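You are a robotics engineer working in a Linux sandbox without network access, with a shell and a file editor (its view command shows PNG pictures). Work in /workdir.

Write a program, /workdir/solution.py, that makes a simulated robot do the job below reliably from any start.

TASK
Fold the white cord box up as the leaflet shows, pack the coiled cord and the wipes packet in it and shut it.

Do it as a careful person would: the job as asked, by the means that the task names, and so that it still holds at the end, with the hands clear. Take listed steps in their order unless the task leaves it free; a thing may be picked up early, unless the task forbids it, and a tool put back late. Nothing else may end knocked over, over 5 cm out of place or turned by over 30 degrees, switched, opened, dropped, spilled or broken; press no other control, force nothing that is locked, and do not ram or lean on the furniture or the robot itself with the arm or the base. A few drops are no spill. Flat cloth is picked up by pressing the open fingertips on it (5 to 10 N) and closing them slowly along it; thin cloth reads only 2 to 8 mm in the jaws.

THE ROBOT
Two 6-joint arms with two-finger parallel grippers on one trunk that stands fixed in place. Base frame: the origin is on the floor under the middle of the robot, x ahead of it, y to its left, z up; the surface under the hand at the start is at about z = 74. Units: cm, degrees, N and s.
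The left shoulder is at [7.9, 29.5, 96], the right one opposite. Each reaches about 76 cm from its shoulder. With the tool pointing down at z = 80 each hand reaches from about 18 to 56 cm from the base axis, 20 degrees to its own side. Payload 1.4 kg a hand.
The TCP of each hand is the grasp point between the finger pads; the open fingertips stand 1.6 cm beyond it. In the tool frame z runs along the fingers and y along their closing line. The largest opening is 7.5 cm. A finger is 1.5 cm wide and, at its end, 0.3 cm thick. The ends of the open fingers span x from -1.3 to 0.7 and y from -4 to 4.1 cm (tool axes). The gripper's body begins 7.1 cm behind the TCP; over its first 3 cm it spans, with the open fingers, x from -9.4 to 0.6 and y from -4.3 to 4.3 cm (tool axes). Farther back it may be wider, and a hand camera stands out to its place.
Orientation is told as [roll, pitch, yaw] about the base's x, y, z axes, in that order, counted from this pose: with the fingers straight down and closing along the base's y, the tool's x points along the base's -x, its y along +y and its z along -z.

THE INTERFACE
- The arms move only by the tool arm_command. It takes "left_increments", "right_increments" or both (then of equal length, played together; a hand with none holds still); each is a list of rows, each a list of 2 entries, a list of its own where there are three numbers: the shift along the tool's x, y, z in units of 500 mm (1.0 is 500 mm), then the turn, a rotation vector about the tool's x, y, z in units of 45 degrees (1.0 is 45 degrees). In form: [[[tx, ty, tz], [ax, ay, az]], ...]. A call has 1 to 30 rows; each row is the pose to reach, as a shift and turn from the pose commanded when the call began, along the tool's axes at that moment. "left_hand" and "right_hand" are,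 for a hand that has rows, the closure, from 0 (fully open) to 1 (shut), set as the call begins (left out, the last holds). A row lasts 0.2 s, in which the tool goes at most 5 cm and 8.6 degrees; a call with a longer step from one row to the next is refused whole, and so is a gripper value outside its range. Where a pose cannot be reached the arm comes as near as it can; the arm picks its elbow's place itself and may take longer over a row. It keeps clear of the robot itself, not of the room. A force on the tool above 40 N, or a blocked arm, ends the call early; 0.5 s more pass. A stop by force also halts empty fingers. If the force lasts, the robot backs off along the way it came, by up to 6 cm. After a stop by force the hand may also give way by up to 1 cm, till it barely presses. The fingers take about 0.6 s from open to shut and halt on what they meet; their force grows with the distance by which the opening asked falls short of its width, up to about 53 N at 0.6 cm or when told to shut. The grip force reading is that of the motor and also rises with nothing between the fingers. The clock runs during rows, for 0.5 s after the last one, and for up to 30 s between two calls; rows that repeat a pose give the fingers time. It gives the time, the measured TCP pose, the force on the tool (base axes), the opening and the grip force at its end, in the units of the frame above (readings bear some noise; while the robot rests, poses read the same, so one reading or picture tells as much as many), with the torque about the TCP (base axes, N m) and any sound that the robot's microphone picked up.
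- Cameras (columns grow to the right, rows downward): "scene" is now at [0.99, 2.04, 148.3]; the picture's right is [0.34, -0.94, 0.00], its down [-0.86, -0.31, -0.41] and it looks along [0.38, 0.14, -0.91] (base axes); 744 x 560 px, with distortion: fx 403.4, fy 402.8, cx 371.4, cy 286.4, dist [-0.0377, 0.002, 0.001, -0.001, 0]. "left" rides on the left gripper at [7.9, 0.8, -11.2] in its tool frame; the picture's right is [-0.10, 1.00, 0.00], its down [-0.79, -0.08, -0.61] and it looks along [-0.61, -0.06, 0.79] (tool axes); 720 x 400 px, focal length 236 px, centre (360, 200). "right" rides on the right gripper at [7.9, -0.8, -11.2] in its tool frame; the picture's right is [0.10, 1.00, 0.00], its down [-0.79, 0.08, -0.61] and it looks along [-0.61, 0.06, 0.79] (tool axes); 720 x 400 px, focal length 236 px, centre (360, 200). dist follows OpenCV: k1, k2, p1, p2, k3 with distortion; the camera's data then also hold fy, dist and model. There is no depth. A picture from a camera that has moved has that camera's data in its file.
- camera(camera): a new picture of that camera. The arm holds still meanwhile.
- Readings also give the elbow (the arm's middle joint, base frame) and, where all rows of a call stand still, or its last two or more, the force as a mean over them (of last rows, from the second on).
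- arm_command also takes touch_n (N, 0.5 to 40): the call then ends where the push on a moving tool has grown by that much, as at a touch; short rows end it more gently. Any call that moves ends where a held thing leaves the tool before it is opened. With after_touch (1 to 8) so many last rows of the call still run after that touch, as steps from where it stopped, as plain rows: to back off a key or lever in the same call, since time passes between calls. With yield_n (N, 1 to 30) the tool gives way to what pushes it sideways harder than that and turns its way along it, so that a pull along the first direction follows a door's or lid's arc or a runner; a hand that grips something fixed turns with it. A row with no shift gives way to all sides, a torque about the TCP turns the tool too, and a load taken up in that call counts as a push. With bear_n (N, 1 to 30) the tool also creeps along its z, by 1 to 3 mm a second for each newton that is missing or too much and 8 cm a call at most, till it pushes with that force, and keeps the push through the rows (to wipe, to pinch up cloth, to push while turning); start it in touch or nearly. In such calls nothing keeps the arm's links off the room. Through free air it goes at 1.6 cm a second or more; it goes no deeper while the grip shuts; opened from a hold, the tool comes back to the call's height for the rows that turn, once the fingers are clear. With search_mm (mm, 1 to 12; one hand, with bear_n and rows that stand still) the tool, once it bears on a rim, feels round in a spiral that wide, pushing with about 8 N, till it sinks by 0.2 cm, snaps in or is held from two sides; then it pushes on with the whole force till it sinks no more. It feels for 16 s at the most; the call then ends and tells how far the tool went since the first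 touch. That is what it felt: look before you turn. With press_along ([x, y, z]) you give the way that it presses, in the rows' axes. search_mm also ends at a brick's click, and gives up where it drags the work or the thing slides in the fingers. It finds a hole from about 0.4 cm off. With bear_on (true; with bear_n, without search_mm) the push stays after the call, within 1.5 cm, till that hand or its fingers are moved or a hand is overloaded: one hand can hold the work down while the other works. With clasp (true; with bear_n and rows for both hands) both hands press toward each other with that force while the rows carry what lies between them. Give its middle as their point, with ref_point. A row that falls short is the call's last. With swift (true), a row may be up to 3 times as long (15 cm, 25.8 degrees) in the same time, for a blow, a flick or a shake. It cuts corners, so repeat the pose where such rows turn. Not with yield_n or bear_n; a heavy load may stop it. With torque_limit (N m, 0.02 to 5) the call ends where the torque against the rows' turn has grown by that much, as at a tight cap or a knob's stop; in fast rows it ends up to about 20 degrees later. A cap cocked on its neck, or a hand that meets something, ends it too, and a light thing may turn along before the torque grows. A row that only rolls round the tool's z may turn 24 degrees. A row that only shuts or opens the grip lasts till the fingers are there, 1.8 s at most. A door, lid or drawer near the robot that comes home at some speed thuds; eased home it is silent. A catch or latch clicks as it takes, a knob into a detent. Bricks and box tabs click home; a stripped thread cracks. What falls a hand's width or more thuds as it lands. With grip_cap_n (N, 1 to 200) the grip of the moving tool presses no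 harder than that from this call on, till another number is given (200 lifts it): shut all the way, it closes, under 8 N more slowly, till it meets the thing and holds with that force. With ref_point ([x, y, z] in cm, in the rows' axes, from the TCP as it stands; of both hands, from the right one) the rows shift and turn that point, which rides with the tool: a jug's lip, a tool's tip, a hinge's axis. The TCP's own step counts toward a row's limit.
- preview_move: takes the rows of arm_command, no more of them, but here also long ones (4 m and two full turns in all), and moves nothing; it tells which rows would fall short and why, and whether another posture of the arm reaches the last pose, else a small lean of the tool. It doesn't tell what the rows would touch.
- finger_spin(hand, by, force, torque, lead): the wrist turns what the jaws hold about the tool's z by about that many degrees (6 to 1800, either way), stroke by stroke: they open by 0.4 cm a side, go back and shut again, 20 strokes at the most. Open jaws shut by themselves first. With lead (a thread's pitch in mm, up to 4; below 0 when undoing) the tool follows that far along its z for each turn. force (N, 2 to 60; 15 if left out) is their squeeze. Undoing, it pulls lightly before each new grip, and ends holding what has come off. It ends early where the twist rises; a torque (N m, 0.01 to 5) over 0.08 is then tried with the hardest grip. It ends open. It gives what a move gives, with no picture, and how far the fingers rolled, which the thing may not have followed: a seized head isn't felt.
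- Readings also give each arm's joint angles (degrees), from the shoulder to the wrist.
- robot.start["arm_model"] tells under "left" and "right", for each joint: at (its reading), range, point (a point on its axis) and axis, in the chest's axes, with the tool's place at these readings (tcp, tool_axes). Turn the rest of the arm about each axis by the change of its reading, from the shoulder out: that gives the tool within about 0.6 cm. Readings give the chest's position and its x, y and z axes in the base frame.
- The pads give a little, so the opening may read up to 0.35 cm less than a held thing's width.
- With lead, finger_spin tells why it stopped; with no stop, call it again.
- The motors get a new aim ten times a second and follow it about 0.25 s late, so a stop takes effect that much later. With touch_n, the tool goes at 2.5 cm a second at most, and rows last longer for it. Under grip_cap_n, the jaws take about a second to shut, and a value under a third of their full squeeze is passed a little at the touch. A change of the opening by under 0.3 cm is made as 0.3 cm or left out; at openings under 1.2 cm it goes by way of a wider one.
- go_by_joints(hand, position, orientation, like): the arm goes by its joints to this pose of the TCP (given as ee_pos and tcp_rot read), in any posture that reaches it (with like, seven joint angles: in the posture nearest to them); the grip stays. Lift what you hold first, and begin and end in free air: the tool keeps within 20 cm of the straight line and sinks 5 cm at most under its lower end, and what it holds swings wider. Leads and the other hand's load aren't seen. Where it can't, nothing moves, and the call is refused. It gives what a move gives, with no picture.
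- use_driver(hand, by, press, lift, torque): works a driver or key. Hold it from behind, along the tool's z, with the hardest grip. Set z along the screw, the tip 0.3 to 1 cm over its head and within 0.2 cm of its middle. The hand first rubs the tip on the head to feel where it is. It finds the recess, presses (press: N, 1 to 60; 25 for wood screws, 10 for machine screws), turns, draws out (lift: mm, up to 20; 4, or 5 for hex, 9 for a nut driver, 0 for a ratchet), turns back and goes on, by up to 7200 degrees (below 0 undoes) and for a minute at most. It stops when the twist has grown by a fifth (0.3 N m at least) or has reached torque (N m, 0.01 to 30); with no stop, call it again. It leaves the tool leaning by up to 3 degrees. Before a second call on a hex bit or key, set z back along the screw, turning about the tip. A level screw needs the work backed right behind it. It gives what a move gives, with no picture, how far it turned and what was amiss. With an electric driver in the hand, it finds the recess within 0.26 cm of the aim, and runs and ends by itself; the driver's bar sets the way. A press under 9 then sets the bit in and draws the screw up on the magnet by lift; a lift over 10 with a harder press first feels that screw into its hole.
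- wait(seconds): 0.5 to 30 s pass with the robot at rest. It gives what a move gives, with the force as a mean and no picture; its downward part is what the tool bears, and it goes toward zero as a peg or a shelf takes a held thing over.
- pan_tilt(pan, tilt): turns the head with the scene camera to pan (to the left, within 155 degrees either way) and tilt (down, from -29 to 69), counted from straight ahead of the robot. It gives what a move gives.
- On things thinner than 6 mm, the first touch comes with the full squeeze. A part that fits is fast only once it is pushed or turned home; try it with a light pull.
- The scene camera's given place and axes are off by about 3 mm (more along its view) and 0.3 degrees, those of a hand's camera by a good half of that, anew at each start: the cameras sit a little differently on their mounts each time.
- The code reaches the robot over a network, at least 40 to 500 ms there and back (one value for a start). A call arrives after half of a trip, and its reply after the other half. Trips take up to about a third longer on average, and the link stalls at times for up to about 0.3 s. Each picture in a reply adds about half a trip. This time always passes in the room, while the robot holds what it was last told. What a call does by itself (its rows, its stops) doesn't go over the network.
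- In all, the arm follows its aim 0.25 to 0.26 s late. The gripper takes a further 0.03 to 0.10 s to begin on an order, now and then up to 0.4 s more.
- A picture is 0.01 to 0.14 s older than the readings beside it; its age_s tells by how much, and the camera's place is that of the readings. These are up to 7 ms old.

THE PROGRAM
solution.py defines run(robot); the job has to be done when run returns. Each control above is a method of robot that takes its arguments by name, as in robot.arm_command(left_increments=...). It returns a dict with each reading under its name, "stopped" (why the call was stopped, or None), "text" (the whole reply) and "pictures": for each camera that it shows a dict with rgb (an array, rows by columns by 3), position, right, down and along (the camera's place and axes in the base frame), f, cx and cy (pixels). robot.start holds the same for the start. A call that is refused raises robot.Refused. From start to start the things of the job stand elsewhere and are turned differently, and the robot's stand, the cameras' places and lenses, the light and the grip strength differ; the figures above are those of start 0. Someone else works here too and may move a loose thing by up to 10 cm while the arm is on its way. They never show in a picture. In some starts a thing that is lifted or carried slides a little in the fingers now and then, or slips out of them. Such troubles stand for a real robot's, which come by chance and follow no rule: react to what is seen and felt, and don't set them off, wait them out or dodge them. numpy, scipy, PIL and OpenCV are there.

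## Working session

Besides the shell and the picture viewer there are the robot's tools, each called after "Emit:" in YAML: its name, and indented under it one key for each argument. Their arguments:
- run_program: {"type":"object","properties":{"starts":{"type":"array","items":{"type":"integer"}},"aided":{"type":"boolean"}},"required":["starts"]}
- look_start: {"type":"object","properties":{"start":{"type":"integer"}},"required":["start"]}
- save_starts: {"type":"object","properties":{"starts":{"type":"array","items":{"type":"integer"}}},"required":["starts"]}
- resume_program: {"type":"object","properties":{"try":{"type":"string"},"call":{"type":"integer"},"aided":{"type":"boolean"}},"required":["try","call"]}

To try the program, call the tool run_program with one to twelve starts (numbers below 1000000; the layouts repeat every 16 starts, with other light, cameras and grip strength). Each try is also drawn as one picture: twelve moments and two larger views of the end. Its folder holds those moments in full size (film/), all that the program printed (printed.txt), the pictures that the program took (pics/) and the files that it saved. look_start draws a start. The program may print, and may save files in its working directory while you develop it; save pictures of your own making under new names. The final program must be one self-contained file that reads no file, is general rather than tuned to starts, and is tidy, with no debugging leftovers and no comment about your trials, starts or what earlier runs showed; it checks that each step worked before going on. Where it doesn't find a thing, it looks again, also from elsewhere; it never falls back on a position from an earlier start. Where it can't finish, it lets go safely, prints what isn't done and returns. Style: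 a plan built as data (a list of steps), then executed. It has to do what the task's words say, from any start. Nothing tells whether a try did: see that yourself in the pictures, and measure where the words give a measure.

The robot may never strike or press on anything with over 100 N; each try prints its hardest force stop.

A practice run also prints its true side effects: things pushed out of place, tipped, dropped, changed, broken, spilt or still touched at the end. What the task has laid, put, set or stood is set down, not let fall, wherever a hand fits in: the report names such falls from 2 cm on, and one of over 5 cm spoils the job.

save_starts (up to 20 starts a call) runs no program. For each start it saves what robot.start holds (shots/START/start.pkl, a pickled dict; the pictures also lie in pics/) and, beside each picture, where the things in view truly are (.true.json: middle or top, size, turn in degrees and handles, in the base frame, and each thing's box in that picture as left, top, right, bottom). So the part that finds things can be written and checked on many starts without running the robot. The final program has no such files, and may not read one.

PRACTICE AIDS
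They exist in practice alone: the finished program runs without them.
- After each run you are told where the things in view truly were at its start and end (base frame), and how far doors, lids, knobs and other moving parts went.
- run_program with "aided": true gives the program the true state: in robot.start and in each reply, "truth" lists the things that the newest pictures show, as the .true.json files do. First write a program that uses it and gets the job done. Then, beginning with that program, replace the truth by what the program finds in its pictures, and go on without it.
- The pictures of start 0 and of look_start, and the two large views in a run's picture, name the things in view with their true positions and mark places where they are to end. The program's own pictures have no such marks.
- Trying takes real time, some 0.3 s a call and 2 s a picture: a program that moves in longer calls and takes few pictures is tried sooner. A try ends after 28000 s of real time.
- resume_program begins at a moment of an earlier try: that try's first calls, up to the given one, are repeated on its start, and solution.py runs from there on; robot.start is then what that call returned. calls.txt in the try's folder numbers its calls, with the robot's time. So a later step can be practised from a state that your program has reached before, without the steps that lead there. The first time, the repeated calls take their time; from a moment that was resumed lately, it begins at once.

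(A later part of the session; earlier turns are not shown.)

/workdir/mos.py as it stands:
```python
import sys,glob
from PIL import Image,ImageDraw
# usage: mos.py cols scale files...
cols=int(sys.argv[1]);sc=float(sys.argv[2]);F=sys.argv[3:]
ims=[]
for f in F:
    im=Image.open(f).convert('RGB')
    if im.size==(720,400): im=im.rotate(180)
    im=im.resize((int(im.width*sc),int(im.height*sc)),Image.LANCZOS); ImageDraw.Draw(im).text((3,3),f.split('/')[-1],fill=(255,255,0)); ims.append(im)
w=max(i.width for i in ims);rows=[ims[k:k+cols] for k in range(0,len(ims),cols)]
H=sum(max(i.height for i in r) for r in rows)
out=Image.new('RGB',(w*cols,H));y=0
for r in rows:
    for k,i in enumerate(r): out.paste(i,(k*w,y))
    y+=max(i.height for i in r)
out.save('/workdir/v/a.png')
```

View /workdir/v/a.png

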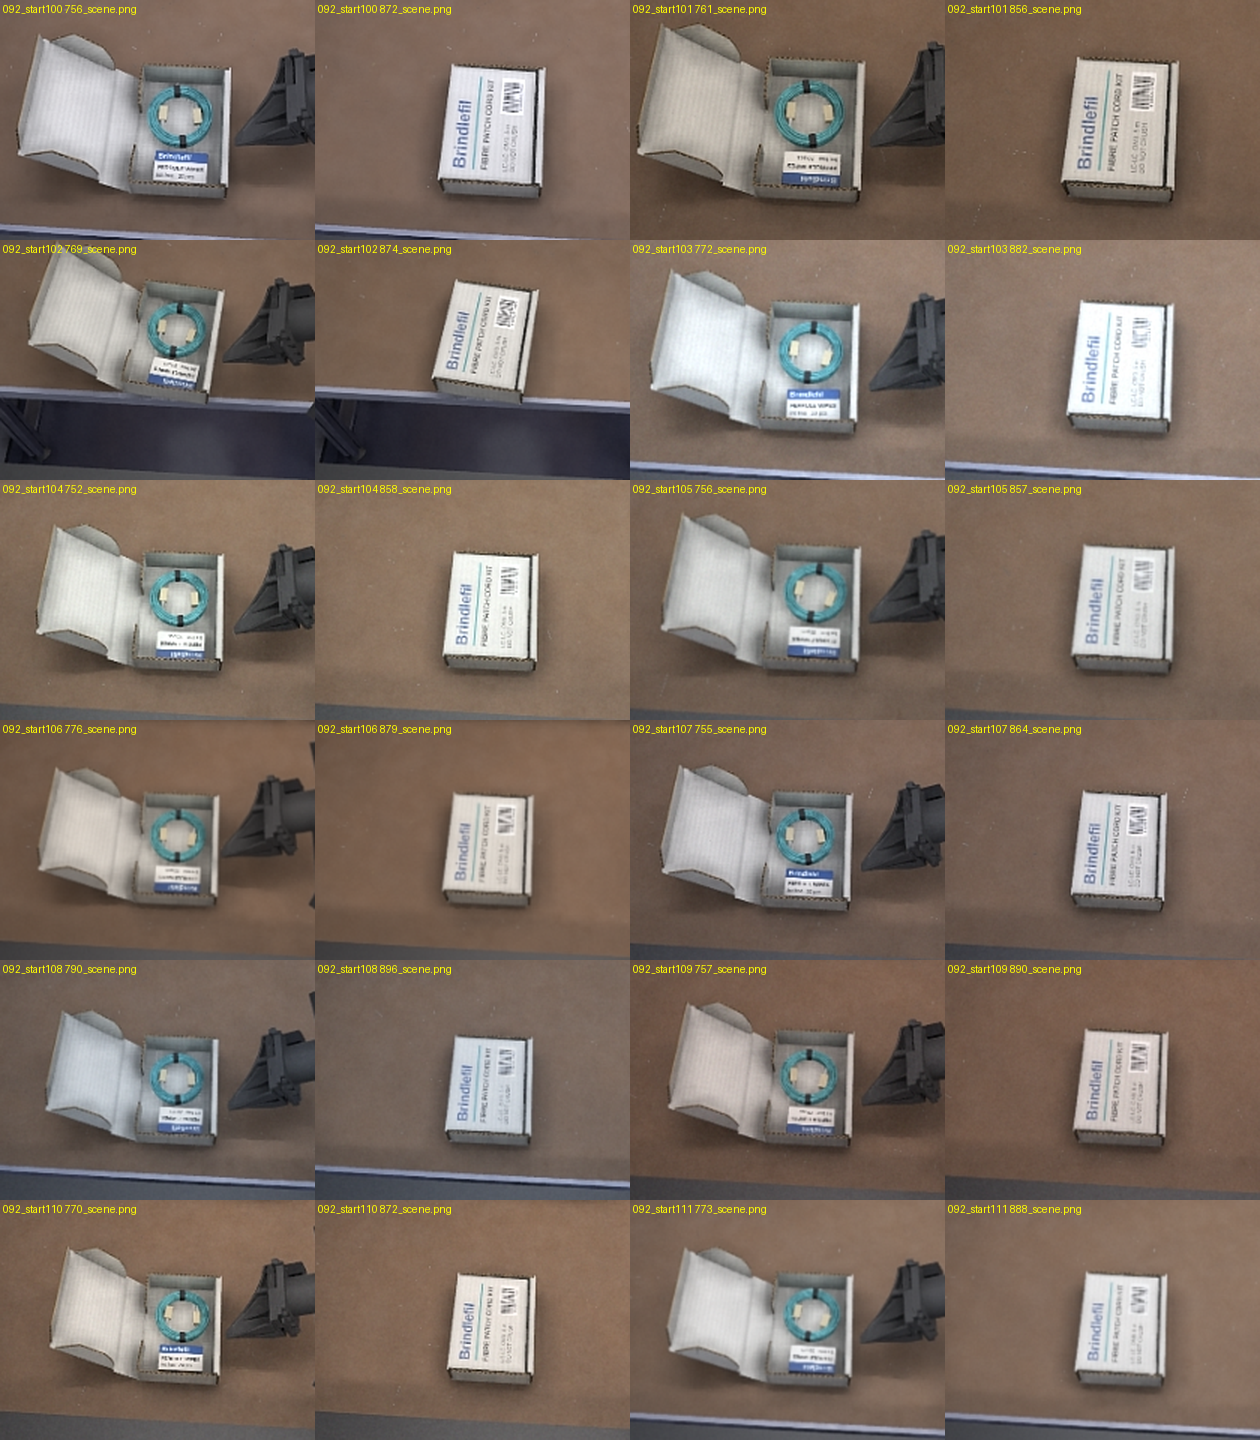

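```bash
cd /workdir && cat src/f_job.py
```

```text
# ---------------------------------------------------------------- moving about the box
# Spots are written for the left hand, in a frame at the box whose first axis points away from the robot;
# for the right hand they are mirrored.

OTHER = {"left": "right", "right": "left"}
ASIDE = {side: pose((30, 35 * SIGN[side], 100), DOWN) for side in HANDS}
HEAD_TURNS = ((3, 60), (20, 65), (-14, 65))
FAR_CORNER = (-0.6, -0.17, 0)               # of the shut fingertips, in tool axes
NO_PUSH = (0, 0, 0)
ELBOW_BENT = 40                             # degrees; a straighter arm is hard to steer


def lean(roll=0, pitch=0, yaw=0):
    """Fingers down, then yawed, pitched (below 0: pointing ahead) and rolled (below 0: pointing inward)."""
    return turn((1, 0, 0), roll) @ turn((0, 1, 0), pitch) @ turn((0, 0, 1), yaw) @ DOWN


def mirror(side):
    return np.diag([1.0, SIGN[side], 1.0, 1.0])


def back(distance):
    """In tool axes, a step back along the fingers."""
    return pose((0, 0, -distance))


def tip_height(tool):
    return apply(tool, (0, 0, TIP))[2] - TABLE_Z


def polar(radius, degrees):
    return radius * np.array([np.cos(np.radians(degrees)), np.sin(np.radians(degrees))])


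def steps(first, last, spacing):
    return np.linspace(first, last, int(np.ceil(abs(last - first) / spacing)) + 1)


def expect(condition, otherwise):
    if not condition:
        raise Failure(otherwise)


class Hands:
    """Keeps track of the box, and moves the hands about it."""

    def __init__(self, robot):
        self.rig = Rig(robot)
        self.box = None
        self.angles = {}                    # of the folds made so far
        self.guesses = []                   # other angles that the step in hand may have left
        self.locked = {}                    # the angles that can no longer change
        self.curled = False                 # whether the inner wall has been bent, which pictures hardly show
        self.view = None

    def locate(self):
        """Find the box near where it was, else anywhere, else with the head turned."""
        for head in HEAD_TURNS:
            self.view = view = self.rig.scene_view(head)
            shapes = [{**self.angles, **guess, **self.locked} for guess in [{}] + self.guesses]
            if self.box is None:
                found = search_box(view, {}, (38, 5), range(-180, 180, 6))
            else:
                yaws = heading(self.box) + np.arange(-90, 91, 6)
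                found = (best_of(track_box(view, self.box, shape, self.locked) for shape in shapes)
                         or best_of(search_box(view, shape, self.box[:2, 3], yaws, self.locked) for shape in shapes))
            if found:
                _, self.box, self.angles = found
                return
        raise Failure("the box is not to be seen")

    def measure(self, name):
        """The angle of a fold in the last picture."""
        self.angles[name] = scan_fold(self.view, self.box, self.angles, name)
        return self.angles[name]

    def confirm(self, name, low, high):
        """With the hands aside, see that a fold rests between two angles."""
        self.aside()
        self.locate()
        angle = self.angles.get(name, 0)
        expect(low <= angle <= high or low <= self.measure(name) <= high, "the %s rests at %.0f degrees" % (name, angle))

    @property
    def frame(self):
        return self.box @ flat_pose(0, 0, -90 if "left back ear" in self.angles and heading(self.box) > 45 else 0)

    def spot(self, side, tip, rotation, push=NO_PUSH, offset=(0, 0, 0)):
        frame = self.frame @ mirror(side)
        return Spot(frame @ finger_pose(tip, rotation, offset) @ mirror(side), frame[:3, :3] @ push)

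    def grip_at(self, side, tip, rotation):
        """The same, as a tool pose in the box frame."""
        return inverse(self.box) @ self.spot(side, tip, rotation).pose

    def go(self, side, *way, **options):
        """way: (tip, rotation[, push[, offset]]) for each spot."""
        self.rig.move({side: [self.spot(side, *spot) for spot in way]}, **options)

    def follow(self, side, tools, **options):
        self.rig.move({side: [Spot(tool) for tool in tools]}, **options)

    def reachable(self, side, *tools):
        arm = self.rig.arms[side]
        return all(miss < 0.1 and q[2] > ELBOW_BENT and arm.clearance(q) > self.rig.berth
                   for q, miss in (arm.joints_for(tool, arm.aim) for tool in tools))

    def leant(self, side, tool, most):
        """The pose, leant about the fingertips toward the shoulder or away from the stand till it is in reach; or None."""
        tip = apply(tool, (0, 0, TIP))
        axes = np.cross(tip - self.rig.arms[side].points[0], (0, 0, 1)), (0, 1, 0)
        tools = (hinge_pose(tip, axis, angle) @ tool for angle in np.arange(0, most + 1, 2) for axis in axes)
        return next((tool for tool in tools if self.reachable(side, tool)), None)

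    def within_reach(self, side, tool):
        leant = self.leant(side, tool, 40)
        expect(leant is not None, "the %s arm cannot reach %s" % (side, np.round(tool[:3, 3])))
        return leant

    def first_reachable(self, side, angles, tools):
        """The first of these angles for which the hand can reach all of tools(angle)."""
        angle = next((angle for angle in angles if self.reachable(side, *tools(angle))), None)
        expect(angle is not None, "the %s arm cannot follow the fold" % side)
        return angle

    def ease(self, side):
        if self.rig.arms[side].push.any():
            self.follow(side, [self.rig.target[side]])

    def retreat(self, side, tools):
        """Stop pushing, and go by these poses as far as the arm reaches."""
        self.ease(side)
        tools = list(takewhile(lambda tool: tool is not None, (self.leant(side, tool, 40) for tool in tools)))
        if tools:
            self.follow(side, tools, step=2)

    def rise(self, side, height=8):
        """Go straight up till the fingertips are this high over the table."""
        tool = self.rig.target[side]
        self.retreat(side, [up(lift) @ tool for lift in steps(0, max(0, height - tip_height(tool)), 2)[1:]])

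    def withdraw(self, side, distance):
        """Draw the fingers back along themselves."""
        self.retreat(side, [self.rig.target[side] @ back(length) for length in steps(0, distance, 2)[1:]])

    def free_height(self, side):
        """At which the fingertips pass over all that lies between the box and the hand's place aside."""
        return 19 if side == "left" and self.angles.get("back wall", 0) > 15 else 8

    def come_over(self, side, tool, **options):
        """Come from aside till the hand is some way above this pose."""
        heights = max(self.free_height(side), tip_height(tool) + 7), tip_height(tool) + 7
        tools = [self.within_reach(side, up(height - tip_height(tool)) @ tool) for height in heights]
        self.follow(side, tools, step=3, swing=8, **options)

    def aside(self, *sides):
        """Take these hands, or both, out of the way and out of the picture."""
        sides = [side for side in sides or HANDS if not np.allclose(self.rig.target[side], ASIDE[side])]
        for side in sides:
            self.rise(side, self.free_height(side))
        if sides:
            self.rig.move({side: [Spot(ASIDE[side])] for side in sides}, step=4, swing=8)

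    def approach(self, ways, opening):
        """Go by poses in the box frame, one list a hand, and see that the box has not been moved meanwhile."""
        self.rig.move({side: [Spot(self.within_reach(side, self.box @ tool)) for tool in way] for side, way in ways.items()},
                      {side: opening for side in ways}, step=4, swing=8)
        before = self.box
        self.locate()
        expect(close_to(before, self.box, 1.5, 5), "the box has been moved")

    def hold(self, side, u, v, rotation, force, inward=0):
        """Press the card to the table with the shut fingertips, and see where the box is then."""
        self.approach({side: [up(7.7) @ self.grip_at(side, (u, v, 0.3), rotation)]}, 0)
        self.hold_at_once(side, u, v, rotation, force, inward)

    def hold_at_once(self, side, u, v, rotation, force, inward=0):
        """The same without a look beforehand, for a box that lies aslant on the other hand's fingertips."""
        self.bear_down(side, self.spot(side, (u, v, 0.3), rotation, (0, -inward, -force)))
        self.locate()

    def bear_down(self, side, spot):
        tool = self.within_reach(side, spot.pose)
        self.rise(side)
        self.follow(side, [self.within_reach(side, up(height) @ tool) for height in (7.7, 1.7)], grips={side: 0})
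        self.rig.move({side: [Spot(up(-0.1) @ tool), Spot(tool, spot.push * (0, 0, 1)), Spot(tool, spot.push)]}, step=0.5)
        self.rig.holder = side

    def take_wall(self, side, grip, opening, force):
        """Come down on a standing wall and pinch it. grip: the tool's pose in the box frame."""
        self.approach({side: [up(6) @ grip]}, opening)
        self.follow(side, [self.box @ grip])
        self.rig.settle(side)
        self.rig.grip(side, 0, grip_cap_n=force)
        self.check_pinch(side, "wall")

    def check_pinch(self, side, name):
        expect(0.08 < self.rig.arms[side].width < 1.5, "the %s is not between the fingers" % name)
```

```bash
cd /workdir && for s in 100 109; do echo == $s; ls runs/092_start$s/pics | grep png | sort -n | head -60 | tr '\n' ' '; echo; done
```

```text
== 100
000_left.png 000_right.png 000_scene.png 004_scene.png 005_scene.png 006_scene.png 009_left.png 013_left.png 017_left.png 021_left.png 025_left.png 028_left.png 032_scene.png 040_scene.png 043_right.png 047_right.png 051_right.png 055_right.png 059_right.png 062_right.png 066_scene.png 074_scene.png 079_left.png 092_scene.png 096_left.png 115_scene.png 119_right.png 136_scene.png 138_scene.png 149_scene.png 150_scene.png 153_left.png 156_left.png 160_left.png 163_left.png 167_scene.png 168_scene.png 169_scene.png 172_right.png 175_right.png 179_right.png 182_right.png 185_scene.png 186_scene.png 188_scene.png 191_scene.png 216_scene.png 227_scene.png 228_scene.png 230_scene.png 233_scene.png 253_scene.png 265_scene.png 266_scene.png 268_scene.png 271_scene.png 299_scene.png 300_scene.png 302_scene.png 305_scene.png 
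== 109
000_left.png 000_right.png 000_scene.png 004_scene.png 005_scene.png 006_scene.png 009_left.png 013_left.png 017_left.png 020_left.png 024_left.png 027_left.png 031_scene.png 039_scene.png 042_right.png 046_right.png 049_right.png 053_right.png 057_right.png 060_right.png 064_scene.png 072_scene.png 077_left.png 100_scene.png 104_right.png 122_scene.png 123_scene.png 126_left.png 130_left.png 133_left.png 137_left.png 140_scene.png 141_scene.png 142_scene.png 145_right.png 148_right.png 152_right.png 155_right.png 159_scene.png 160_scene.png 162_scene.png 165_scene.png 186_scene.png 197_scene.png 198_scene.png 200_scene.png 203_scene.png 223_scene.png 235_scene.png 236_scene.png 238_scene.png 248_scene.png 250_scene.png 253_scene.png 282_scene.png 283_scene.png 285_scene.png 288_scene.png 317_scene.png 318_scene.png 
```

```bash
cd /workdir && A=runs/092_start100/pics; B=runs/092_start109/pics; python3 mos.py 3 0.6 $A/074_scene.png $A/079_left.png $A/092_scene.png $B/072_scene.png $B/077_left.png $B/100_scene.png; sed -n 70,102p runs/092_start109/calls.txt | tr '\n' ';'; echo; sed -n 72,95p runs/092_start100/calls.txt | tr '\n' ';'; cat src/h_pack.py
```

```text
70 99.6 s arm_command;71 101.1 s arm_command;72 103.0 s arm_command;73 104.1 s arm_command;74 106.5 s arm_command;75 108.1 s arm_command;76 110.2 s arm_command;77 111.7 s arm_command;78 113.4 s arm_command;79 114.9 s arm_command;80 116.6 s arm_command;81 117.6 s go_by_joints;82 118.5 s go_by_joints;83 118.8 s camera;84 121.4 s arm_command;85 122.5 s arm_command;86 123.7 s wait;87 123.9 s camera;88 125.3 s arm_command;89 126.4 s arm_command;90 127.5 s arm_command;91 128.8 s arm_command;92 132.0 s arm_command;93 133.5 s arm_command;94 135.0 s arm_command;95 137.1 s arm_command;96 138.2 s arm_command;97 140.3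 s arm_command;98 142.0 s arm_command;99 143.6 s arm_command;100 144.7 s arm_command;101 147.0 s arm_command;102 147.2 s camera;
72 121.7 s arm_command;73 122.9 s go_by_joints;74 124.1 s go_by_joints;75 124.5 s camera;76 127.7 s arm_command;77 129.0 s arm_command;78 130.4 s wait;79 130.9 s camera;80 132.4 s arm_command;81 133.8 s arm_command;82 135.1 s arm_command;83 136.7 s arm_command;84 140.2 s arm_command;85 142.0 s arm_command;86 143.7 s arm_command;87 145.9 s arm_command;88 147.3 s arm_command;89 148.6 s arm_command;90 151.0 s arm_command;91 153.0 s arm_command;92 154.7 s arm_command;93 156.8 s arm_command;94 157.3 s camera;95 160.4 s arm_command;

# ---------------------------------------------------------------- carrying and packing

SIGHTS = (((2, 6, 10), (0, 0, 0)), ((6, 10, 5), (-35, 0, 0)), ((-2, 9, 4.5), (-25, -10, -40)),
          ((2, 2, 4.5), (-20, 0, 30)), ((-2, 3, 4.5), (-10, -15, 0)), ((8, 6, 4.5), (-10, -20, -20)))
STEEP_SIGHTS = (((-1, 12, 6), (-55, 0, 0)), ((-3, 6, 4), (0, 0, 45)), ((1, 7, 4), (0, 0, -90)), ((1, 5, 4), (0, 0, -150)))
PAD_GIVE = 0.13                             # cm, of fingertips that hold the card down
CLASPS = (4.0, -4.5)                        # where along its sides the flat blank may be clasped


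class Thing:
    """What goes in the box: which hand takes it, where and how (in its own frame), and its place in the box."""

    def __init__(self, side, tip, pitch, opening, width, leeway, half_size, shows, parking, packed):
        self.side, self.tip, self.pitch = side, tip, pitch
        self.opening, self.width, self.leeway = opening, width, leeway      # to take it, holding it, and more to leave it
        self.footprint = np.array([(x, y, 0) for x in (-1, 0, 1) for y in (-1, 0, 1)]) * (*half_size, 0)
        self.shows = shows                                                  # square cm of its colour, at the least
        self.parking, self.packed = parking, packed


THINGS = {
    "cord": Thing("left", (0, -CORD_RADIUS, 0.3), 0, 4.0, CORD_WALL, 1.0, (4.2, 4.2), 15, (47, 42), flat_pose(0.6, -2.9, 180, CARD)),
    "wipes": Thing("right", (0, 0, 0.45), -10, 6.5, WIPES_SIZE[1], 0.5, (3.5, 3.3), 2, (52, -22),
                   pose((-0.3, 5.0, 2 * CARD), turn((1, 0, 0), 9))),
}
CORD_LIMIT = -3.25                          # with its middle any nearer to the right side, the cord lies under the lid's wing


def working_places(table):
    """Where the box stands for each stage, so that it is on the mat and both hands reach it."""
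    x = max(34, table.near + 7)
    return {"flat": flat_pose(np.clip(33, table.near + 4, table.far - 28), max(0, table.right + 21), 0, TABLE_Z),
            "sideways": flat_pose(x, -1, 90, TABLE_Z),
            "farther out": flat_pose(max(x, 43.5), -8, 97, TABLE_Z),
            "packing": flat_pose(x, 3.85 + 0.3 * (x - 34), 90 - 1.3 * (x - 34), TABLE_Z)}


class Job(Folder):
    """Lays out the work, moves the box between its working places, and packs it."""

    def __init__(self, robot):
        super().__init__(robot)
        self.table = None
        self.places = {}
        self.loose = list(THINGS)
        self.taken_from = None              # (hand, tool pose) while the cord or the wipes are held

    def survey(self):
        self.rig.move({side: [Spot(ASIDE[side])] for side in HANDS}, step=4)
        self.locate()
        self.rig.camera_lift += camera_lift(self.view, self.box)
        self.locate()
        self.table = Table(self.view, self.box)
        self.places = working_places(self.table)
        for name in THINGS:
            self.find(name)

    def sight_hand(self, side, sights):
        """The arm's readings are some degrees off: learn by how much from the hand's pictures of the flat blank."""
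        self.locate()
        before, arm = self.box, self.rig.arms[side]
        frame = flat_pose(*np.clip(self.box[:2, 3], (35, -3), (41, 6)), 0, TABLE_Z) @ mirror(side)
        known, served = len(arm.sightings), 0
        for tip, angles in sights:
            tool = self.leant(side, frame @ finger_pose(tip, rpy(*angles)) @ mirror(side), 20)
            if tool is not None:
                self.follow(side, [tool], grips={side: 7.5}, step=4, swing=8)
                served += self.rig.sight(side, self.box, {})
        self.aside()
        self.locate()
        if not close_to(before, self.box, 0.2, 0.5):
            del arm.sightings[known:]
            raise Failure("the blank has been moved")
        expect(served >= len(sights) - 2, "the %s hand's camera does not make out the blank" % side)

    def gauge_hand(self, side):
        """Pictures tell where the hand's camera is, and a touch on the blank how far the fingertips are from that."""
        self.sight_hand(side, SIGHTS)
        arm, handy = self.rig.arms[side], apply(inverse(self.box), (37, 8 * SIGN[side], TABLE_Z + CARD))
        self.bear_down(side, Spot(finger_pose(apply(self.box, np.clip(handy, (-8, -5, 0), (15, 5, 1))), lean()), (0, 0, -14)))
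        depth = CARD - PAD_GIVE - tip_height(arm.true_pose())
        self.aside()
        expect(abs(depth) < 1, "the %s fingertips have not met the blank" % side)
        arm.shift_camera(depth)

    # ------------------------------------------------------------ the box

    def arrange(self, place):
        """See that the box stands at a working place, with nothing lying in the way of the work to come."""
        goal = self.places[place]
        for _ in range(7):
            self.locate()
            if any(self.clear_away(name, place) for name in self.loose):
                continue
            if close_to(self.box, goal, 2.0, 4.5):
                return
            if self.angles.get("right side", 0) < 45:
                self.carry_blank(goal)
            elif self.angles.get("inner wall", 0) < 70:
                self.slide_box(goal, self.side_grip(0), 3.5, 200)
            else:
                self.slide_box(goal, self.front_grip(), 4, 20)
            self.aside()
        raise Failure("the box does not come to its working place")

    def way(self, start, goal):
        """The box's poses from one place to another, kept off the leaflet."""
        way = between(start, goal, 0.8, 2)
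        ends = [max(corners[:, 0].max() for corners in panel_corners(box, self.angles)) for box in [start] + way]
        far = max(self.table.far - 1, ends[0], ends[-1])
        return [pose((min(0, far - end), 0, 0)) @ box for box, end in zip(way, ends[1:])]

    def carry_blank(self, goal):
        """Clasp the flat blank by two opposite edges and carry it as far toward the goal as the hands reach."""
        def grip(side, box, clasp, gap, height):
            twist = -0.4 * SIGN[side] * heading(box)
            return mirror(side) @ finger_pose((clasp, 13.27 + gap, height), lean(-5, 0, twist)) @ mirror(side)

        def fits(box, clasp):
            tools = {side: box @ grip(side, box, clasp, 0, 1.2) for side in HANDS}
            return all(self.leant(side, shift @ tool, 20) is not None for side, tool in tools.items() for shift in (np.eye(4), nearer))

        def clasping(side, box, gap, height):
            """At all heights the hand leans as it must at the lowest."""
            rotation = self.within_reach(side, nearer @ box @ grip(side, box, clasp, 0, 1.2))[:3, :3]
            return self.within_reach(side, finger_pose(apply(box @ grip(side, box, clasp, gap, height), (0, 0, TIP)), rotation))

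        def go(spots, **options):
            """spots: (the blank's pose, gap, height, inward push, downward push)"""
            self.rig.move({side: [Spot(clasping(side, box, gap, height), box[:3, :3] @ (0, -SIGN[side] * inward, -downward))
                                  for box, gap, height, inward, downward in spots] for side in HANDS}, **options)
        nearer = pose((-1.5, 0, -1.5))
        abreast = pose((0, goal[1, 3] - self.box[1, 3], 0)) @ self.box
        ways = self.way(self.box, goal), self.way(self.box, abreast) + self.way(abreast, goal)
        choices = [(clasp, list(takewhile(lambda box: fits(box, clasp), [self.box] + way))) for clasp in CLASPS for way in ways]
        choices = [(clasp, way) for clasp, way in choices if len(way) > 1]
        expect(choices, "the hands cannot clasp the blank where it lies")
        clasp, way = min(choices, key=lambda choice: len(between(choice[1][-1], goal, 0.8, 2)))
        self.approach({side: [grip(side, self.box, clasp, 1, 7)] for side in HANDS}, 0)
        start, end = self.box, way[-1]
        go([(start, 1, 1.5, 0, 0)])
        self.rig.settle(*HANDS)
        go([(start, 0.7, -0.1, 0, 4), (start, 0, -0.1, 8, 4), (start, 0, 1.2, 8, 0)], step=0.4)
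        squeeze = (self.rig.tip_error("right") - self.rig.tip_error("left")) @ start[:3, 1]
        expect(squeeze < 4, "a fingertip has missed the blank's edge")
        go([(box, 0, 1.2, 8, 0) for box in way[1:]])
        go([(end, 0, 0.3, 8, 0), (end, 0.3, 0.3, 0, 0), (end, 1, 0.6, 0, 0)], step=0.4)
        self.box = end

    def slide_box(self, goal, grip, opening, force):
        self.take_wall("right", grip, opening, force)
        self.follow("right", [self.within_reach("right", up(0.35) @ box @ grip) for box in [self.box] + self.way(self.box, goal)])
        self.follow("right", [self.within_reach("right", goal @ grip)])
        self.rig.grip("right", opening - 0.5, grip_cap_n=200)
        self.box = goal

    # ------------------------------------------------------------ the cord and the wipes

    def spot_thing(self, name, view, lift=0.0):
        """The thing's pose in a view, turned to suit the hand that takes it; or None."""
        found = find_cord(view, lift) if name == "cord" else find_wipes(view, self.table.cells, lift)
        return found if found is None or -85 < heading(found) < 95 else found @ flat_pose(0, 0, 180)

    def find(self, name):
        """Look in the last picture, then through the hands, then with the head turned."""
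        views = chain([self.view], map(self.rig.hand_view, HANDS), map(self.rig.scene_view, HEAD_TURNS[::-1]))
        found = next((found for found in (self.spot_thing(name, view) for view in views) if found is not None), None)
        expect(found is not None, "the %s cannot be seen" % name)
        return found

    def clear_away(self, name, place):
        """Move a thing out of the space that the card and the hands will sweep. Tells if it had to be moved."""
        thing, lying, boxes = THINGS[name], self.find(name), [self.box]
        for goal in [place] + ["sideways"] * (place == "flat"):
            boxes += self.way(boxes[-1], self.places[goal])
        hands = apply(self.places["flat"], [(-20, 29, 0), (13, 29, 0), (13, -29, 0), (-20, -29, 0)])
        swept = on_map([hands] + [corners for box in boxes[::2] for corners in panel_corners(box, self.angles)])
        bare = find_mat(self.view) | self.table.verge | (np.linalg.norm(MAP - lying[:3, 3], axis=2) < 6.5)
        room = np.minimum(distance_to(swept | (MAP[..., 0] < 29)), distance_to(~bare) + bare)
        sites = MAP[np.linalg.norm(MAP[..., :2] - thing.parking, axis=2) < 22]
        sites = sites[np.linalg.norm(sites[:, :2] - self.rig.arms[thing.side].points[0, :2], axis=1) < 49.5]
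        clearances = np.minimum(look_up(room, sites[:, None] + thing.footprint).min(axis=1), 3.5)
        best = np.argmax(clearances - 0.03 * np.linalg.norm(sites[:, :2] - thing.parking, axis=1))
        if look_up(room, apply(lying, thing.footprint)).min() > min(1.5, clearances[best] - 1):
            return False
        grip = self.pick_up(name, lying, 0)
        self.put_down(name, pose(sites[best]) @ grip, thing.opening)
        return True

    def pick_up(self, name, lying, pitch):
        """Gives the tool's pose in the thing's frame."""
        thing = THINGS[name]
        side, grip = thing.side, finger_pose(thing.tip, lean(0, pitch))
        self.come_over(side, lying @ grip, grips={side: thing.opening})
        for _ in range(4):
            self.follow(side, [self.within_reach(side, up(7) @ lying @ grip)], step=3, swing=8)
            before, lying = lying, self.spot_thing(name, self.rig.hand_view(side))
            expect(lying is not None, "the %s no longer lie there" % name)
            if close_to(before, lying @ flat_pose(0, 0, 180), 2, 30):
                lying = lying @ flat_pose(0, 0, 180)
            if close_to(before, lying, 2, 30):
                break
        tool = self.within_reach(side, lying @ grip)
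        self.follow(side, [self.within_reach(side, up(3) @ tool)])
        self.rig.settle(side)
        self.follow(side, [tool], step=1.0)
        self.rig.grip(side, 0, grip_cap_n=12)
        self.check_held(name)
        self.taken_from, self.rig.carrying = (side, tool), True
        self.rise(side, 8)
        return inverse(lying) @ tool

    def check_held(self, name):
        thing = THINGS[name]
        expect(-0.6 < self.rig.arms[thing.side].width - thing.width < 0.6, "the hand does not hold the " + name)

    def put_down(self, name, tool, opening):
        side = THINGS[name].side
        self.come_over(side, tool)
        self.check_held(name)
        self.rig.settle(side)
        self.follow(side, [self.within_reach(side, tool)], step=1.0)
        self.release(side, opening)
        self.aside()

    def release(self, side, opening):
        self.taken_from, self.rig.carrying = None, False
        self.rig.grip(side, opening, grip_cap_n=200)
        self.rise(side)

    def is_packed(self, name):
        """Whether enough of the thing's colour shows over the box's floor, in the last picture or through a hand."""
        floor = on_map(panel_corners(self.box, {})[:1])
        return any(view.from_above(view.teal if name == "cord" else view.bluish, 1.8)[floor].sum() * CELL ** 2 > THINGS[name].shows
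                   for view in chain([self.view], map(self.rig.hand_view, HANDS)))

    def pack(self, name):
        thing = THINGS[name]
        if name in self.loose:
            self.loose.remove(name)
        elif self.is_packed(name):
            return
        grip = self.pick_up(name, self.find(name), thing.pitch)
        self.aside()
        self.check_held(name)
        self.locate()
        self.put_down(name, self.box @ thing.packed @ grip, thing.width + thing.leeway)
        self.locate()
        expect(self.is_packed(name), "the %s did not end in the box" % name)

    def cord_in_box(self):
        """Where the coil's middle lies in the box frame."""
        found = find_cord(self.view, CARD)
        expect(found is not None, "the cord cannot be seen")
        return (inverse(self.box) @ found)[:2, 3]

    def tidy_cord(self):
        """Leave room for the lid's wing: push the coil off the side wall with the shut fingers, from within."""
        u, v = self.cord_in_box()
        if v > CORD_LIMIT:
            return
        side, inner = "left", CORD_RADIUS - CORD_WALL / 2 - 0.6
        first, last = (self.box @ finger_pose((u, at, 0.8), lean(0, 0, 180)) for at in (v + 1, THINGS["cord"].packed[1, 3] + inner + 0.3))
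        self.come_over(side, first, grips={side: 0})
        self.rig.settle(side)
        self.follow(side, [self.within_reach(side, tool) for tool in (first, last)], step=0.6)
        self.rig.settle(side)
        self.aside()
        self.locate()
        expect(self.cord_in_box()[1] > CORD_LIMIT, "the cord lies against the side")

    def let_go(self):
        """After a failed step: put back what is carried, free the fingers, and take the hands aside."""
        pushing = [side for side, arm in self.rig.arms.items() if arm.push.any()]
        self.rig.start_over()
        for side in sorted(pushing, key=lambda side: side == self.rig.holder):
            self.follow(side, [self.rig.target[side]])
        if self.taken_from:
            side, tool = self.taken_from
            self.rig.carrying = False
            if self.rig.grip(side, 0) > 0.5:
                self.aside(side)
                self.come_over(side, tool)
                self.follow(side, [tool], step=1.0)
            self.release(side, min(7.5, self.rig.arms[side].width + 2))
        for side, arm in self.rig.arms.items():
            if tip_height(self.rig.target[side]) < 21:
                if arm.width > 0.08:
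                    self.rig.grip(side, min(7.5, arm.width + 3.5), grip_cap_n=200)
                self.withdraw(side, 7)
        self.aside()

    def go_home(self, side):
        self.rig.go_home(side, ASIDE[side][:3, 3])
```

View /workdir/v/a.png

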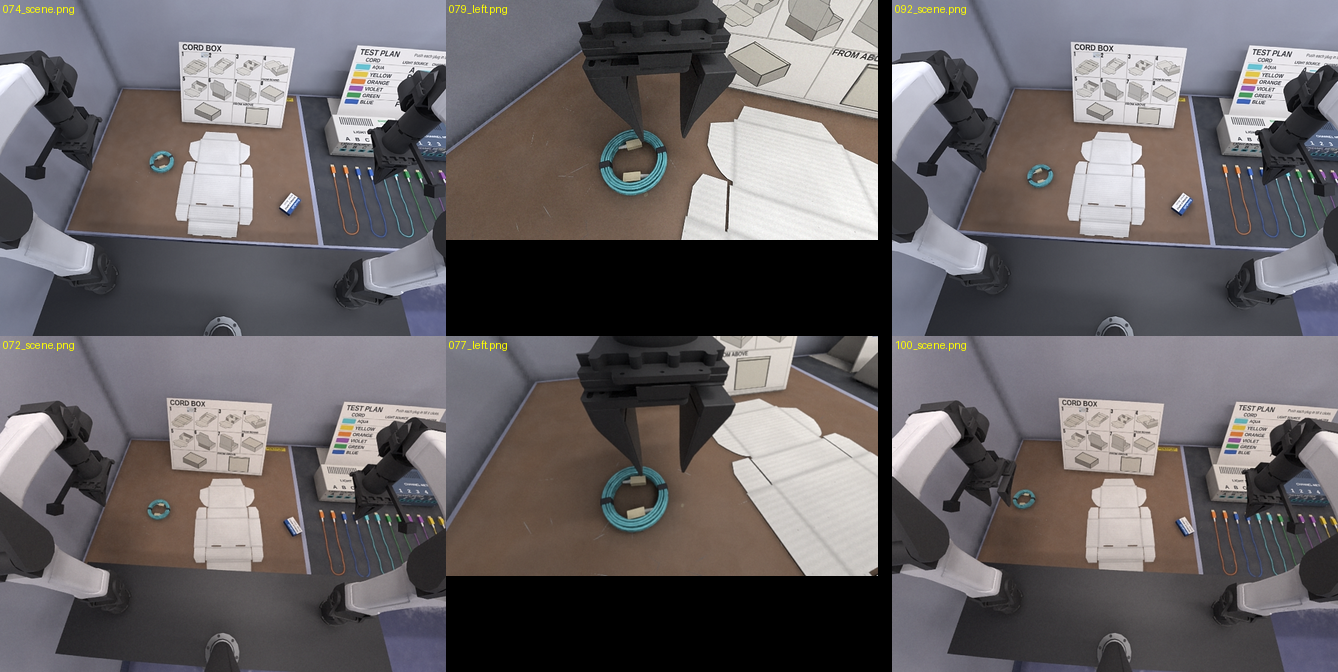

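Emit:
run_program:
  starts: [112,113,114,115,116,117,118,119,120,121,122,123]

```text
start 112: the program ran to its end; ended at 1318 s after 800 calls; force stops 0; side effects: none; picture: runs/093_start112/film.png
truly, at the start (base frame, cm): white cord box middle [41.3, 10.5, 74.1], turned -25.0 degrees; coiled cord middle [23.4, 23.4, 74.8], turned -84.0 degrees; white cord box inside top [41.4, 10.6, 74.3], turned -25.0 degrees; wipes packet middle [29.8, -12.3, 74.8], turned -50.0 degrees; white cord box inner wall middle [35.4, -2.2, 74.1], turned to 0.0 degrees (shut 90.0, open 0.0); white cord box wall top middle [36.5, 0.2, 74.1], turned to -0.0 degrees (shut 90.0, open 0.0); white cord box left front ear middle [27.8, 7.0, 74.1], turned to -0.0 degrees (shut 90.0, open 0.0); white cord box front wall middle [37.7, 2.7, 74.1], turned to -0.0 degrees (shut 90.0, open 0.0); white cord box left back ear middle [35.2, 22.8, 74.1], turned to 0.0 degrees (shut 90.0, open 0.0); white cord box left side middle [31.5, 15.0, 74.1], turned to -0.0 degrees (shut 90.0, open 0.0); white cord box left lid wing middle [39.7, 30.0, 74.1], turned to 0.0 degrees (shut 90.0, open 0.0); white cord box back wall middle [44.9, 18.3, 74.1], turned to -0.0 degrees (shut 90.0, open 0.0); white cord box right front ear middle [47.3, -2.1, 74.1], turned to -0.0 degrees (shut 90.0, open 0.0); white cord box lid middle [48.3, 25.7, 74.1], turned to -0.0 degrees (shut 90.0, open 0.0); white cord box lid flap middle [51.6, 32.6, 74.1], turned to 0.0 degrees (shut 90.0, open 0.0); white cord box right side middle [51.1, 6.0, 74.1], turned to -0.0 degrees (shut 90.0, open 0.0)
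truly, at the end (base frame, cm): coiled cord middle [36.8, 4.0, 75.1], turned 158.0 degrees; white cord box inside top [34.1, 4.2, 74.3], turned 0.0 degrees; orange patch cord middle [29.3, -41.0, 74.2]; orange plug middle [42.9, -38.6, 74.5], turned -90.0 degrees; orange plug middle [42.9, -43.4, 74.5], turned -90.0 degrees; blue patch cord middle [28.9, -50.4, 74.2]; blue plug middle [42.5, -48.0, 74.5], turned -90.0 degrees; blue plug middle [42.5, -52.8, 74.5], turned -90.0 degrees; white cord box back wall middle [34.0, 10.4, 76.5], turned to 87.4 degrees (shut 90.0, open 0.0); teal plug middle [42.9, -57.4, 74.5], turned -90.0 degrees; white cord box lid middle [34.1, 4.8, 78.7], turned to 94.1 degrees (shut 90.0, open 0.0); light source middle [56.8, -51.0, 78.6], turned -90.0 degrees; white cord box left lid wing middle [26.1, 4.5, 77.0], turned to 88.6 degrees (shut 90.0, open 0.0); white cord box wall top middle [34.1, -1.9, 78.9], turned to 83.8 degrees (shut 90.0, open 0.0); white cord box left side middle [25.6, 4.0, 76.5], turned to 89.5 degrees (shut 90.0, open 0.0); white cord box front wall middle [34.1, -2.2, 76.5], turned to 89.4 degrees (shut 90.0, open 0.0)
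truly, parts that move: white cord box inner wall turns from 90 (shut) to 0 (open) degrees: 0 at the start, 0 to 108.2 on the way, 95.3 at the end; white cord box wall top turns from 90 (shut) to 0 (open) degrees: -0 at the start, -0 to 97.6 on the way, 83.8 at the end; white cord box left front ear turns from 90 (shut) to 0 (open) degrees: -0 at the start, -9.6 to 162.9 on the way, 89.6 at the end; white cord box front wall turns from 90 (shut) to 0 (open) degrees: -0 at the start, -0 to 92.7 on the way, 89.4 at the end; white cord box left back ear turns from 90 (shut) to 0 (open) degrees: 0 at the start, -9.6 to 164 on the way, 89.4 at the end; white cord box left side turns from 90 (shut) to 0 (open) degrees: -0 at the start, -0.2 to 139.1 on the way, 89.5 at the end; white cord box left lid wing turns from 90 (shut) to 0 (open) degrees: 0 at the start, 0 to 150.7 on the way, 88.6 at the end; white cord box back wall turns from 90 (shut) to 0 (open) degrees: -0 at the start, -10.1 to 90.6 on the way, 87.4 at the end
The box is folded, packed and shut.

start 113: the program ran to its end; ended at 1254 s after 848 calls; force stops 1, the hardest at 40 N; side effects: none; picture: runs/093_start113/film.png
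truly, at the start (base frame, cm): white cord box middle [40.3, -8.0, 74.1], turned -82.0 degrees; coiled cord middle [55.3, 22.2, 74.8], turned 104.0 degrees; white cord box inside top [40.4, -7.9, 74.3], turned -82.0 degrees; wipes packet middle [39.9, -31.7, 74.8], turned -30.0 degrees; white cord box right front ear middle [33.0, -19.8, 74.1], turned to -0.0 degrees (shut 90.0, open 0.0); white cord box right side middle [41.8, -18.6, 74.1], turned to -0.0 degrees (shut 90.0, open 0.0); white cord box front wall middle [31.7, -9.2, 74.1], turned to -0.0 degrees (shut 90.0, open 0.0); white cord box wall top middle [29.0, -9.5, 74.1], turned to -0.0 degrees (shut 90.0, open 0.0); white cord box inner wall middle [26.4, -9.9, 74.1], turned to -0.0 degrees (shut 90.0, open 0.0); white cord box right back ear middle [50.2, -17.4, 74.1], turned to 0.0 degrees (shut 90.0, open 0.0); white cord box left front ear middle [30.0, 1.5, 74.1], turned to -0.0 degrees (shut 90.0, open 0.0); white cord box back wall middle [48.8, -6.7, 74.1], turned to -0.0 degrees (shut 90.0, open 0.0); white cord box left side middle [38.7, 2.7, 74.1], turned to 0.0 degrees (shut 90.0, open 0.0); white cord box right lid wing middle [58.4, -15.2, 74.1], turned to 0.0 degrees (shut 90.0, open 0.0); white cord box left back ear middle [47.2, 3.9, 74.1], turned to 0.0 degrees (shut 90.0, open 0.0); orange patch cord middle [39.3, -46.0, 74.2]
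truly, at the end (base frame, cm): coiled cord middle [37.0, 4.1, 75.1], turned -17.0 degrees; white cord box inside top [34.3, 4.2, 74.3], turned -1.0 degrees; orange patch cord middle [39.3, -46.0, 74.2]; blue patch cord middle [38.9, -55.4, 74.2]; white cord box back wall middle [34.4, 10.4, 76.5], turned to 87.4 degrees (shut 90.0, open 0.0); orange plug middle [52.9, -43.6, 74.5], turned -90.0 degrees; orange plug middle [52.9, -48.4, 74.5], turned -90.0 degrees; white cord box lid middle [34.3, 4.7, 78.7], turned to 93.9 degrees (shut 90.0, open 0.0); white cord box left lid wing middle [26.3, 4.6, 77.0], turned to 89.0 degrees (shut 90.0, open 0.0); blue plug middle [52.5, -53.0, 74.5], turned -90.0 degrees; white cord box left side middle [25.9, 4.1, 76.5], turned to 89.4 degrees (shut 90.0, open 0.0); white cord box wall top middle [34.2, -2.0, 78.9], turned to 83.6 degrees (shut 90.0, open 0.0); white cord box right lid wing middle [42.3, 4.4, 77.0], turned to 87.7 degrees (shut 90.0, open 0.0); white cord box front wall middle [34.2, -2.3, 76.5], turned to 89.4 degrees (shut 90.0, open 0.0); white cord box right side middle [42.7, 3.9, 76.5], turned to 89.4 degrees (shut 90.0, open 0.0); blue plug middle [52.5, -57.8, 74.5], turned -90.0 degrees
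truly, parts that move: white cord box right front ear turns from 90 (shut) to 0 (open) degrees: -0 at the start, -11 to 155.9 on the way, 89.6 at the end; white cord box right side turns from 90 (shut) to 0 (open) degrees: -0 at the start, -0 to 139.8 on the way, 89.4 at the end; white cord box front wall turns from 90 (shut) to 0 (open) degrees: -0 at the start, -0 to 93 on the way, 89.4 at the end; white cord box wall top turns from 90 (shut) to 0 (open) degrees: -0 at the start, -0 to 97.6 on the way, 83.6 at the end; white cord box inner wall turns from 90 (shut) to 0 (open) degrees: -0 at the start, -0 to 105.7 on the way, 95.5 at the end; white cord box right back ear turns from 90 (shut) to 0 (open) degrees: 0 at the start, -11 to 163.9 on the way, 89.4 at the end; white cord box left front ear turns from 90 (shut) to 0 (open) degrees: -0 at the start, -6.8 to 163.7 on the way, 89.6 at the end; white cord box back wall turns from 90 (shut) to 0 (open) degrees: -0 at the start, -9.7 to 90.6 on the way, 87.4 at the end
The box is folded, packed and shut.

start 114: the program ran to its end; ended at 1216 s after 868 calls; force stops 0; side effects: none; picture: runs/093_start114/film.png
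truly, at the start (base frame, cm): white cord box middle [28.9, -1.9, 74.1], turned -56.0 degrees; coiled cord middle [34.3, 25.5, 74.8], turned -40.0 degrees; white cord box inside top [29.0, -1.8, 74.3], turned -56.0 degrees; wipes packet middle [48.9, -13.5, 74.8], turned -96.0 degrees; blue patch cord middle [28.9, -50.4, 74.2]; white cord box left lid wing middle [37.7, 15.6, 74.1], turned to 0.0 degrees (shut 90.0, open 0.0); blue plug middle [42.5, -52.8, 74.5], turned -90.0 degrees; blue plug middle [42.5, -48.0, 74.5], turned -90.0 degrees; white cord box left back ear middle [30.1, 11.8, 74.1], turned to 0.0 degrees (shut 90.0, open 0.0); orange patch cord middle [29.3, -41.0, 74.2]; teal plug middle [42.9, -57.4, 74.5], turned -90.0 degrees; orange plug middle [42.9, -43.4, 74.5], turned -90.0 degrees; orange plug middle [42.9, -38.6, 74.5], turned -90.0 degrees; white cord box lid middle [42.8, 7.4, 74.1], turned to -0.0 degrees (shut 90.0, open 0.0); white cord box left side middle [22.9, 7.1, 74.1], turned to 0.0 degrees (shut 90.0, open 0.0); white cord box back wall middle [36.1, 2.9, 74.1], turned to -0.0 degrees (shut 90.0, open 0.0)
truly, at the end (base frame, cm): coiled cord middle [35.9, 4.7, 75.1], turned 162.0 degrees; white cord box inside top [33.5, 4.4, 74.3], turned 0.0 degrees; orange patch cord middle [29.3, -41.0, 74.2]; orange plug middle [42.9, -38.6, 74.5], turned -90.0 degrees; blue patch cord middle [28.9, -50.4, 74.2]; orange plug middle [42.9, -43.4, 74.5], turned -90.0 degrees; blue plug middle [42.5, -48.0, 74.5], turned -90.0 degrees; blue plug middle [42.5, -52.8, 74.5], turned -90.0 degrees; white cord box back wall middle [33.6, 10.6, 76.5], turned to 87.4 degrees (shut 90.0, open 0.0); teal plug middle [42.9, -57.4, 74.5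], turned -90.0 degrees; white cord box lid middle [33.6, 4.9, 78.7], turned to 94.5 degrees (shut 90.0, open 0.0); light source middle [56.8, -51.0, 78.6], turned -90.0 degrees; white cord box left lid wing middle [25.6, 4.8, 76.9], turned to 88.8 degrees (shut 90.0, open 0.0); white cord box left side middle [25.1, 4.3, 76.5], turned to 89.5 degrees (shut 90.0, open 0.0); white cord box wall top middle [33.5, -1.7, 78.9], turned to 81.8 degrees (shut 90.0, open 0.0); white cord box right side middle [42.0, 4.2, 76.5], turned to 89.5 degrees (shut 90.0, open 0.0)
truly, parts that move: white cord box left lid wing turns from 90 (shut) to 0 (open) degrees: 0 at the start, 0 to 151 on the way, 88.8 at the end; white cord box left back ear turns from 90 (shut) to 0 (open) degrees: 0 at the start, -9.5 to 164.1 on the way, 89.3 at the end; white cord box lid turns from 90 (shut) to 0 (open) degrees: -0 at the start, -3.7 to 94.5 on the way, 94.5 at the end; white cord box left side turns from 90 (shut) to 0 (open) degrees: 0 at the start, -0.2 to 139.1 on the way, 89.5 at the end; white cord box back wall turns from 90 (shut) to 0 (open) degrees: -0 at the start, -11.9 to 90.6 on the way, 87.4 at the end; white cord box right front ear turns from 90 (shut) to 0 (open) degrees: -0 at the start, -8.7 to 158.2 on the way, 89.6 at the end; white cord box right side turns from 90 (shut) to 0 (open) degrees: -0 at the start, -0 to 138.7 on the way, 89.5 at the end; white cord box right back ear turns from 90 (shut) to 0 (open) degrees: 0 at the start, -8.7 to 159 on the way, 89.3 at the end
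The box is folded, packed and shut.

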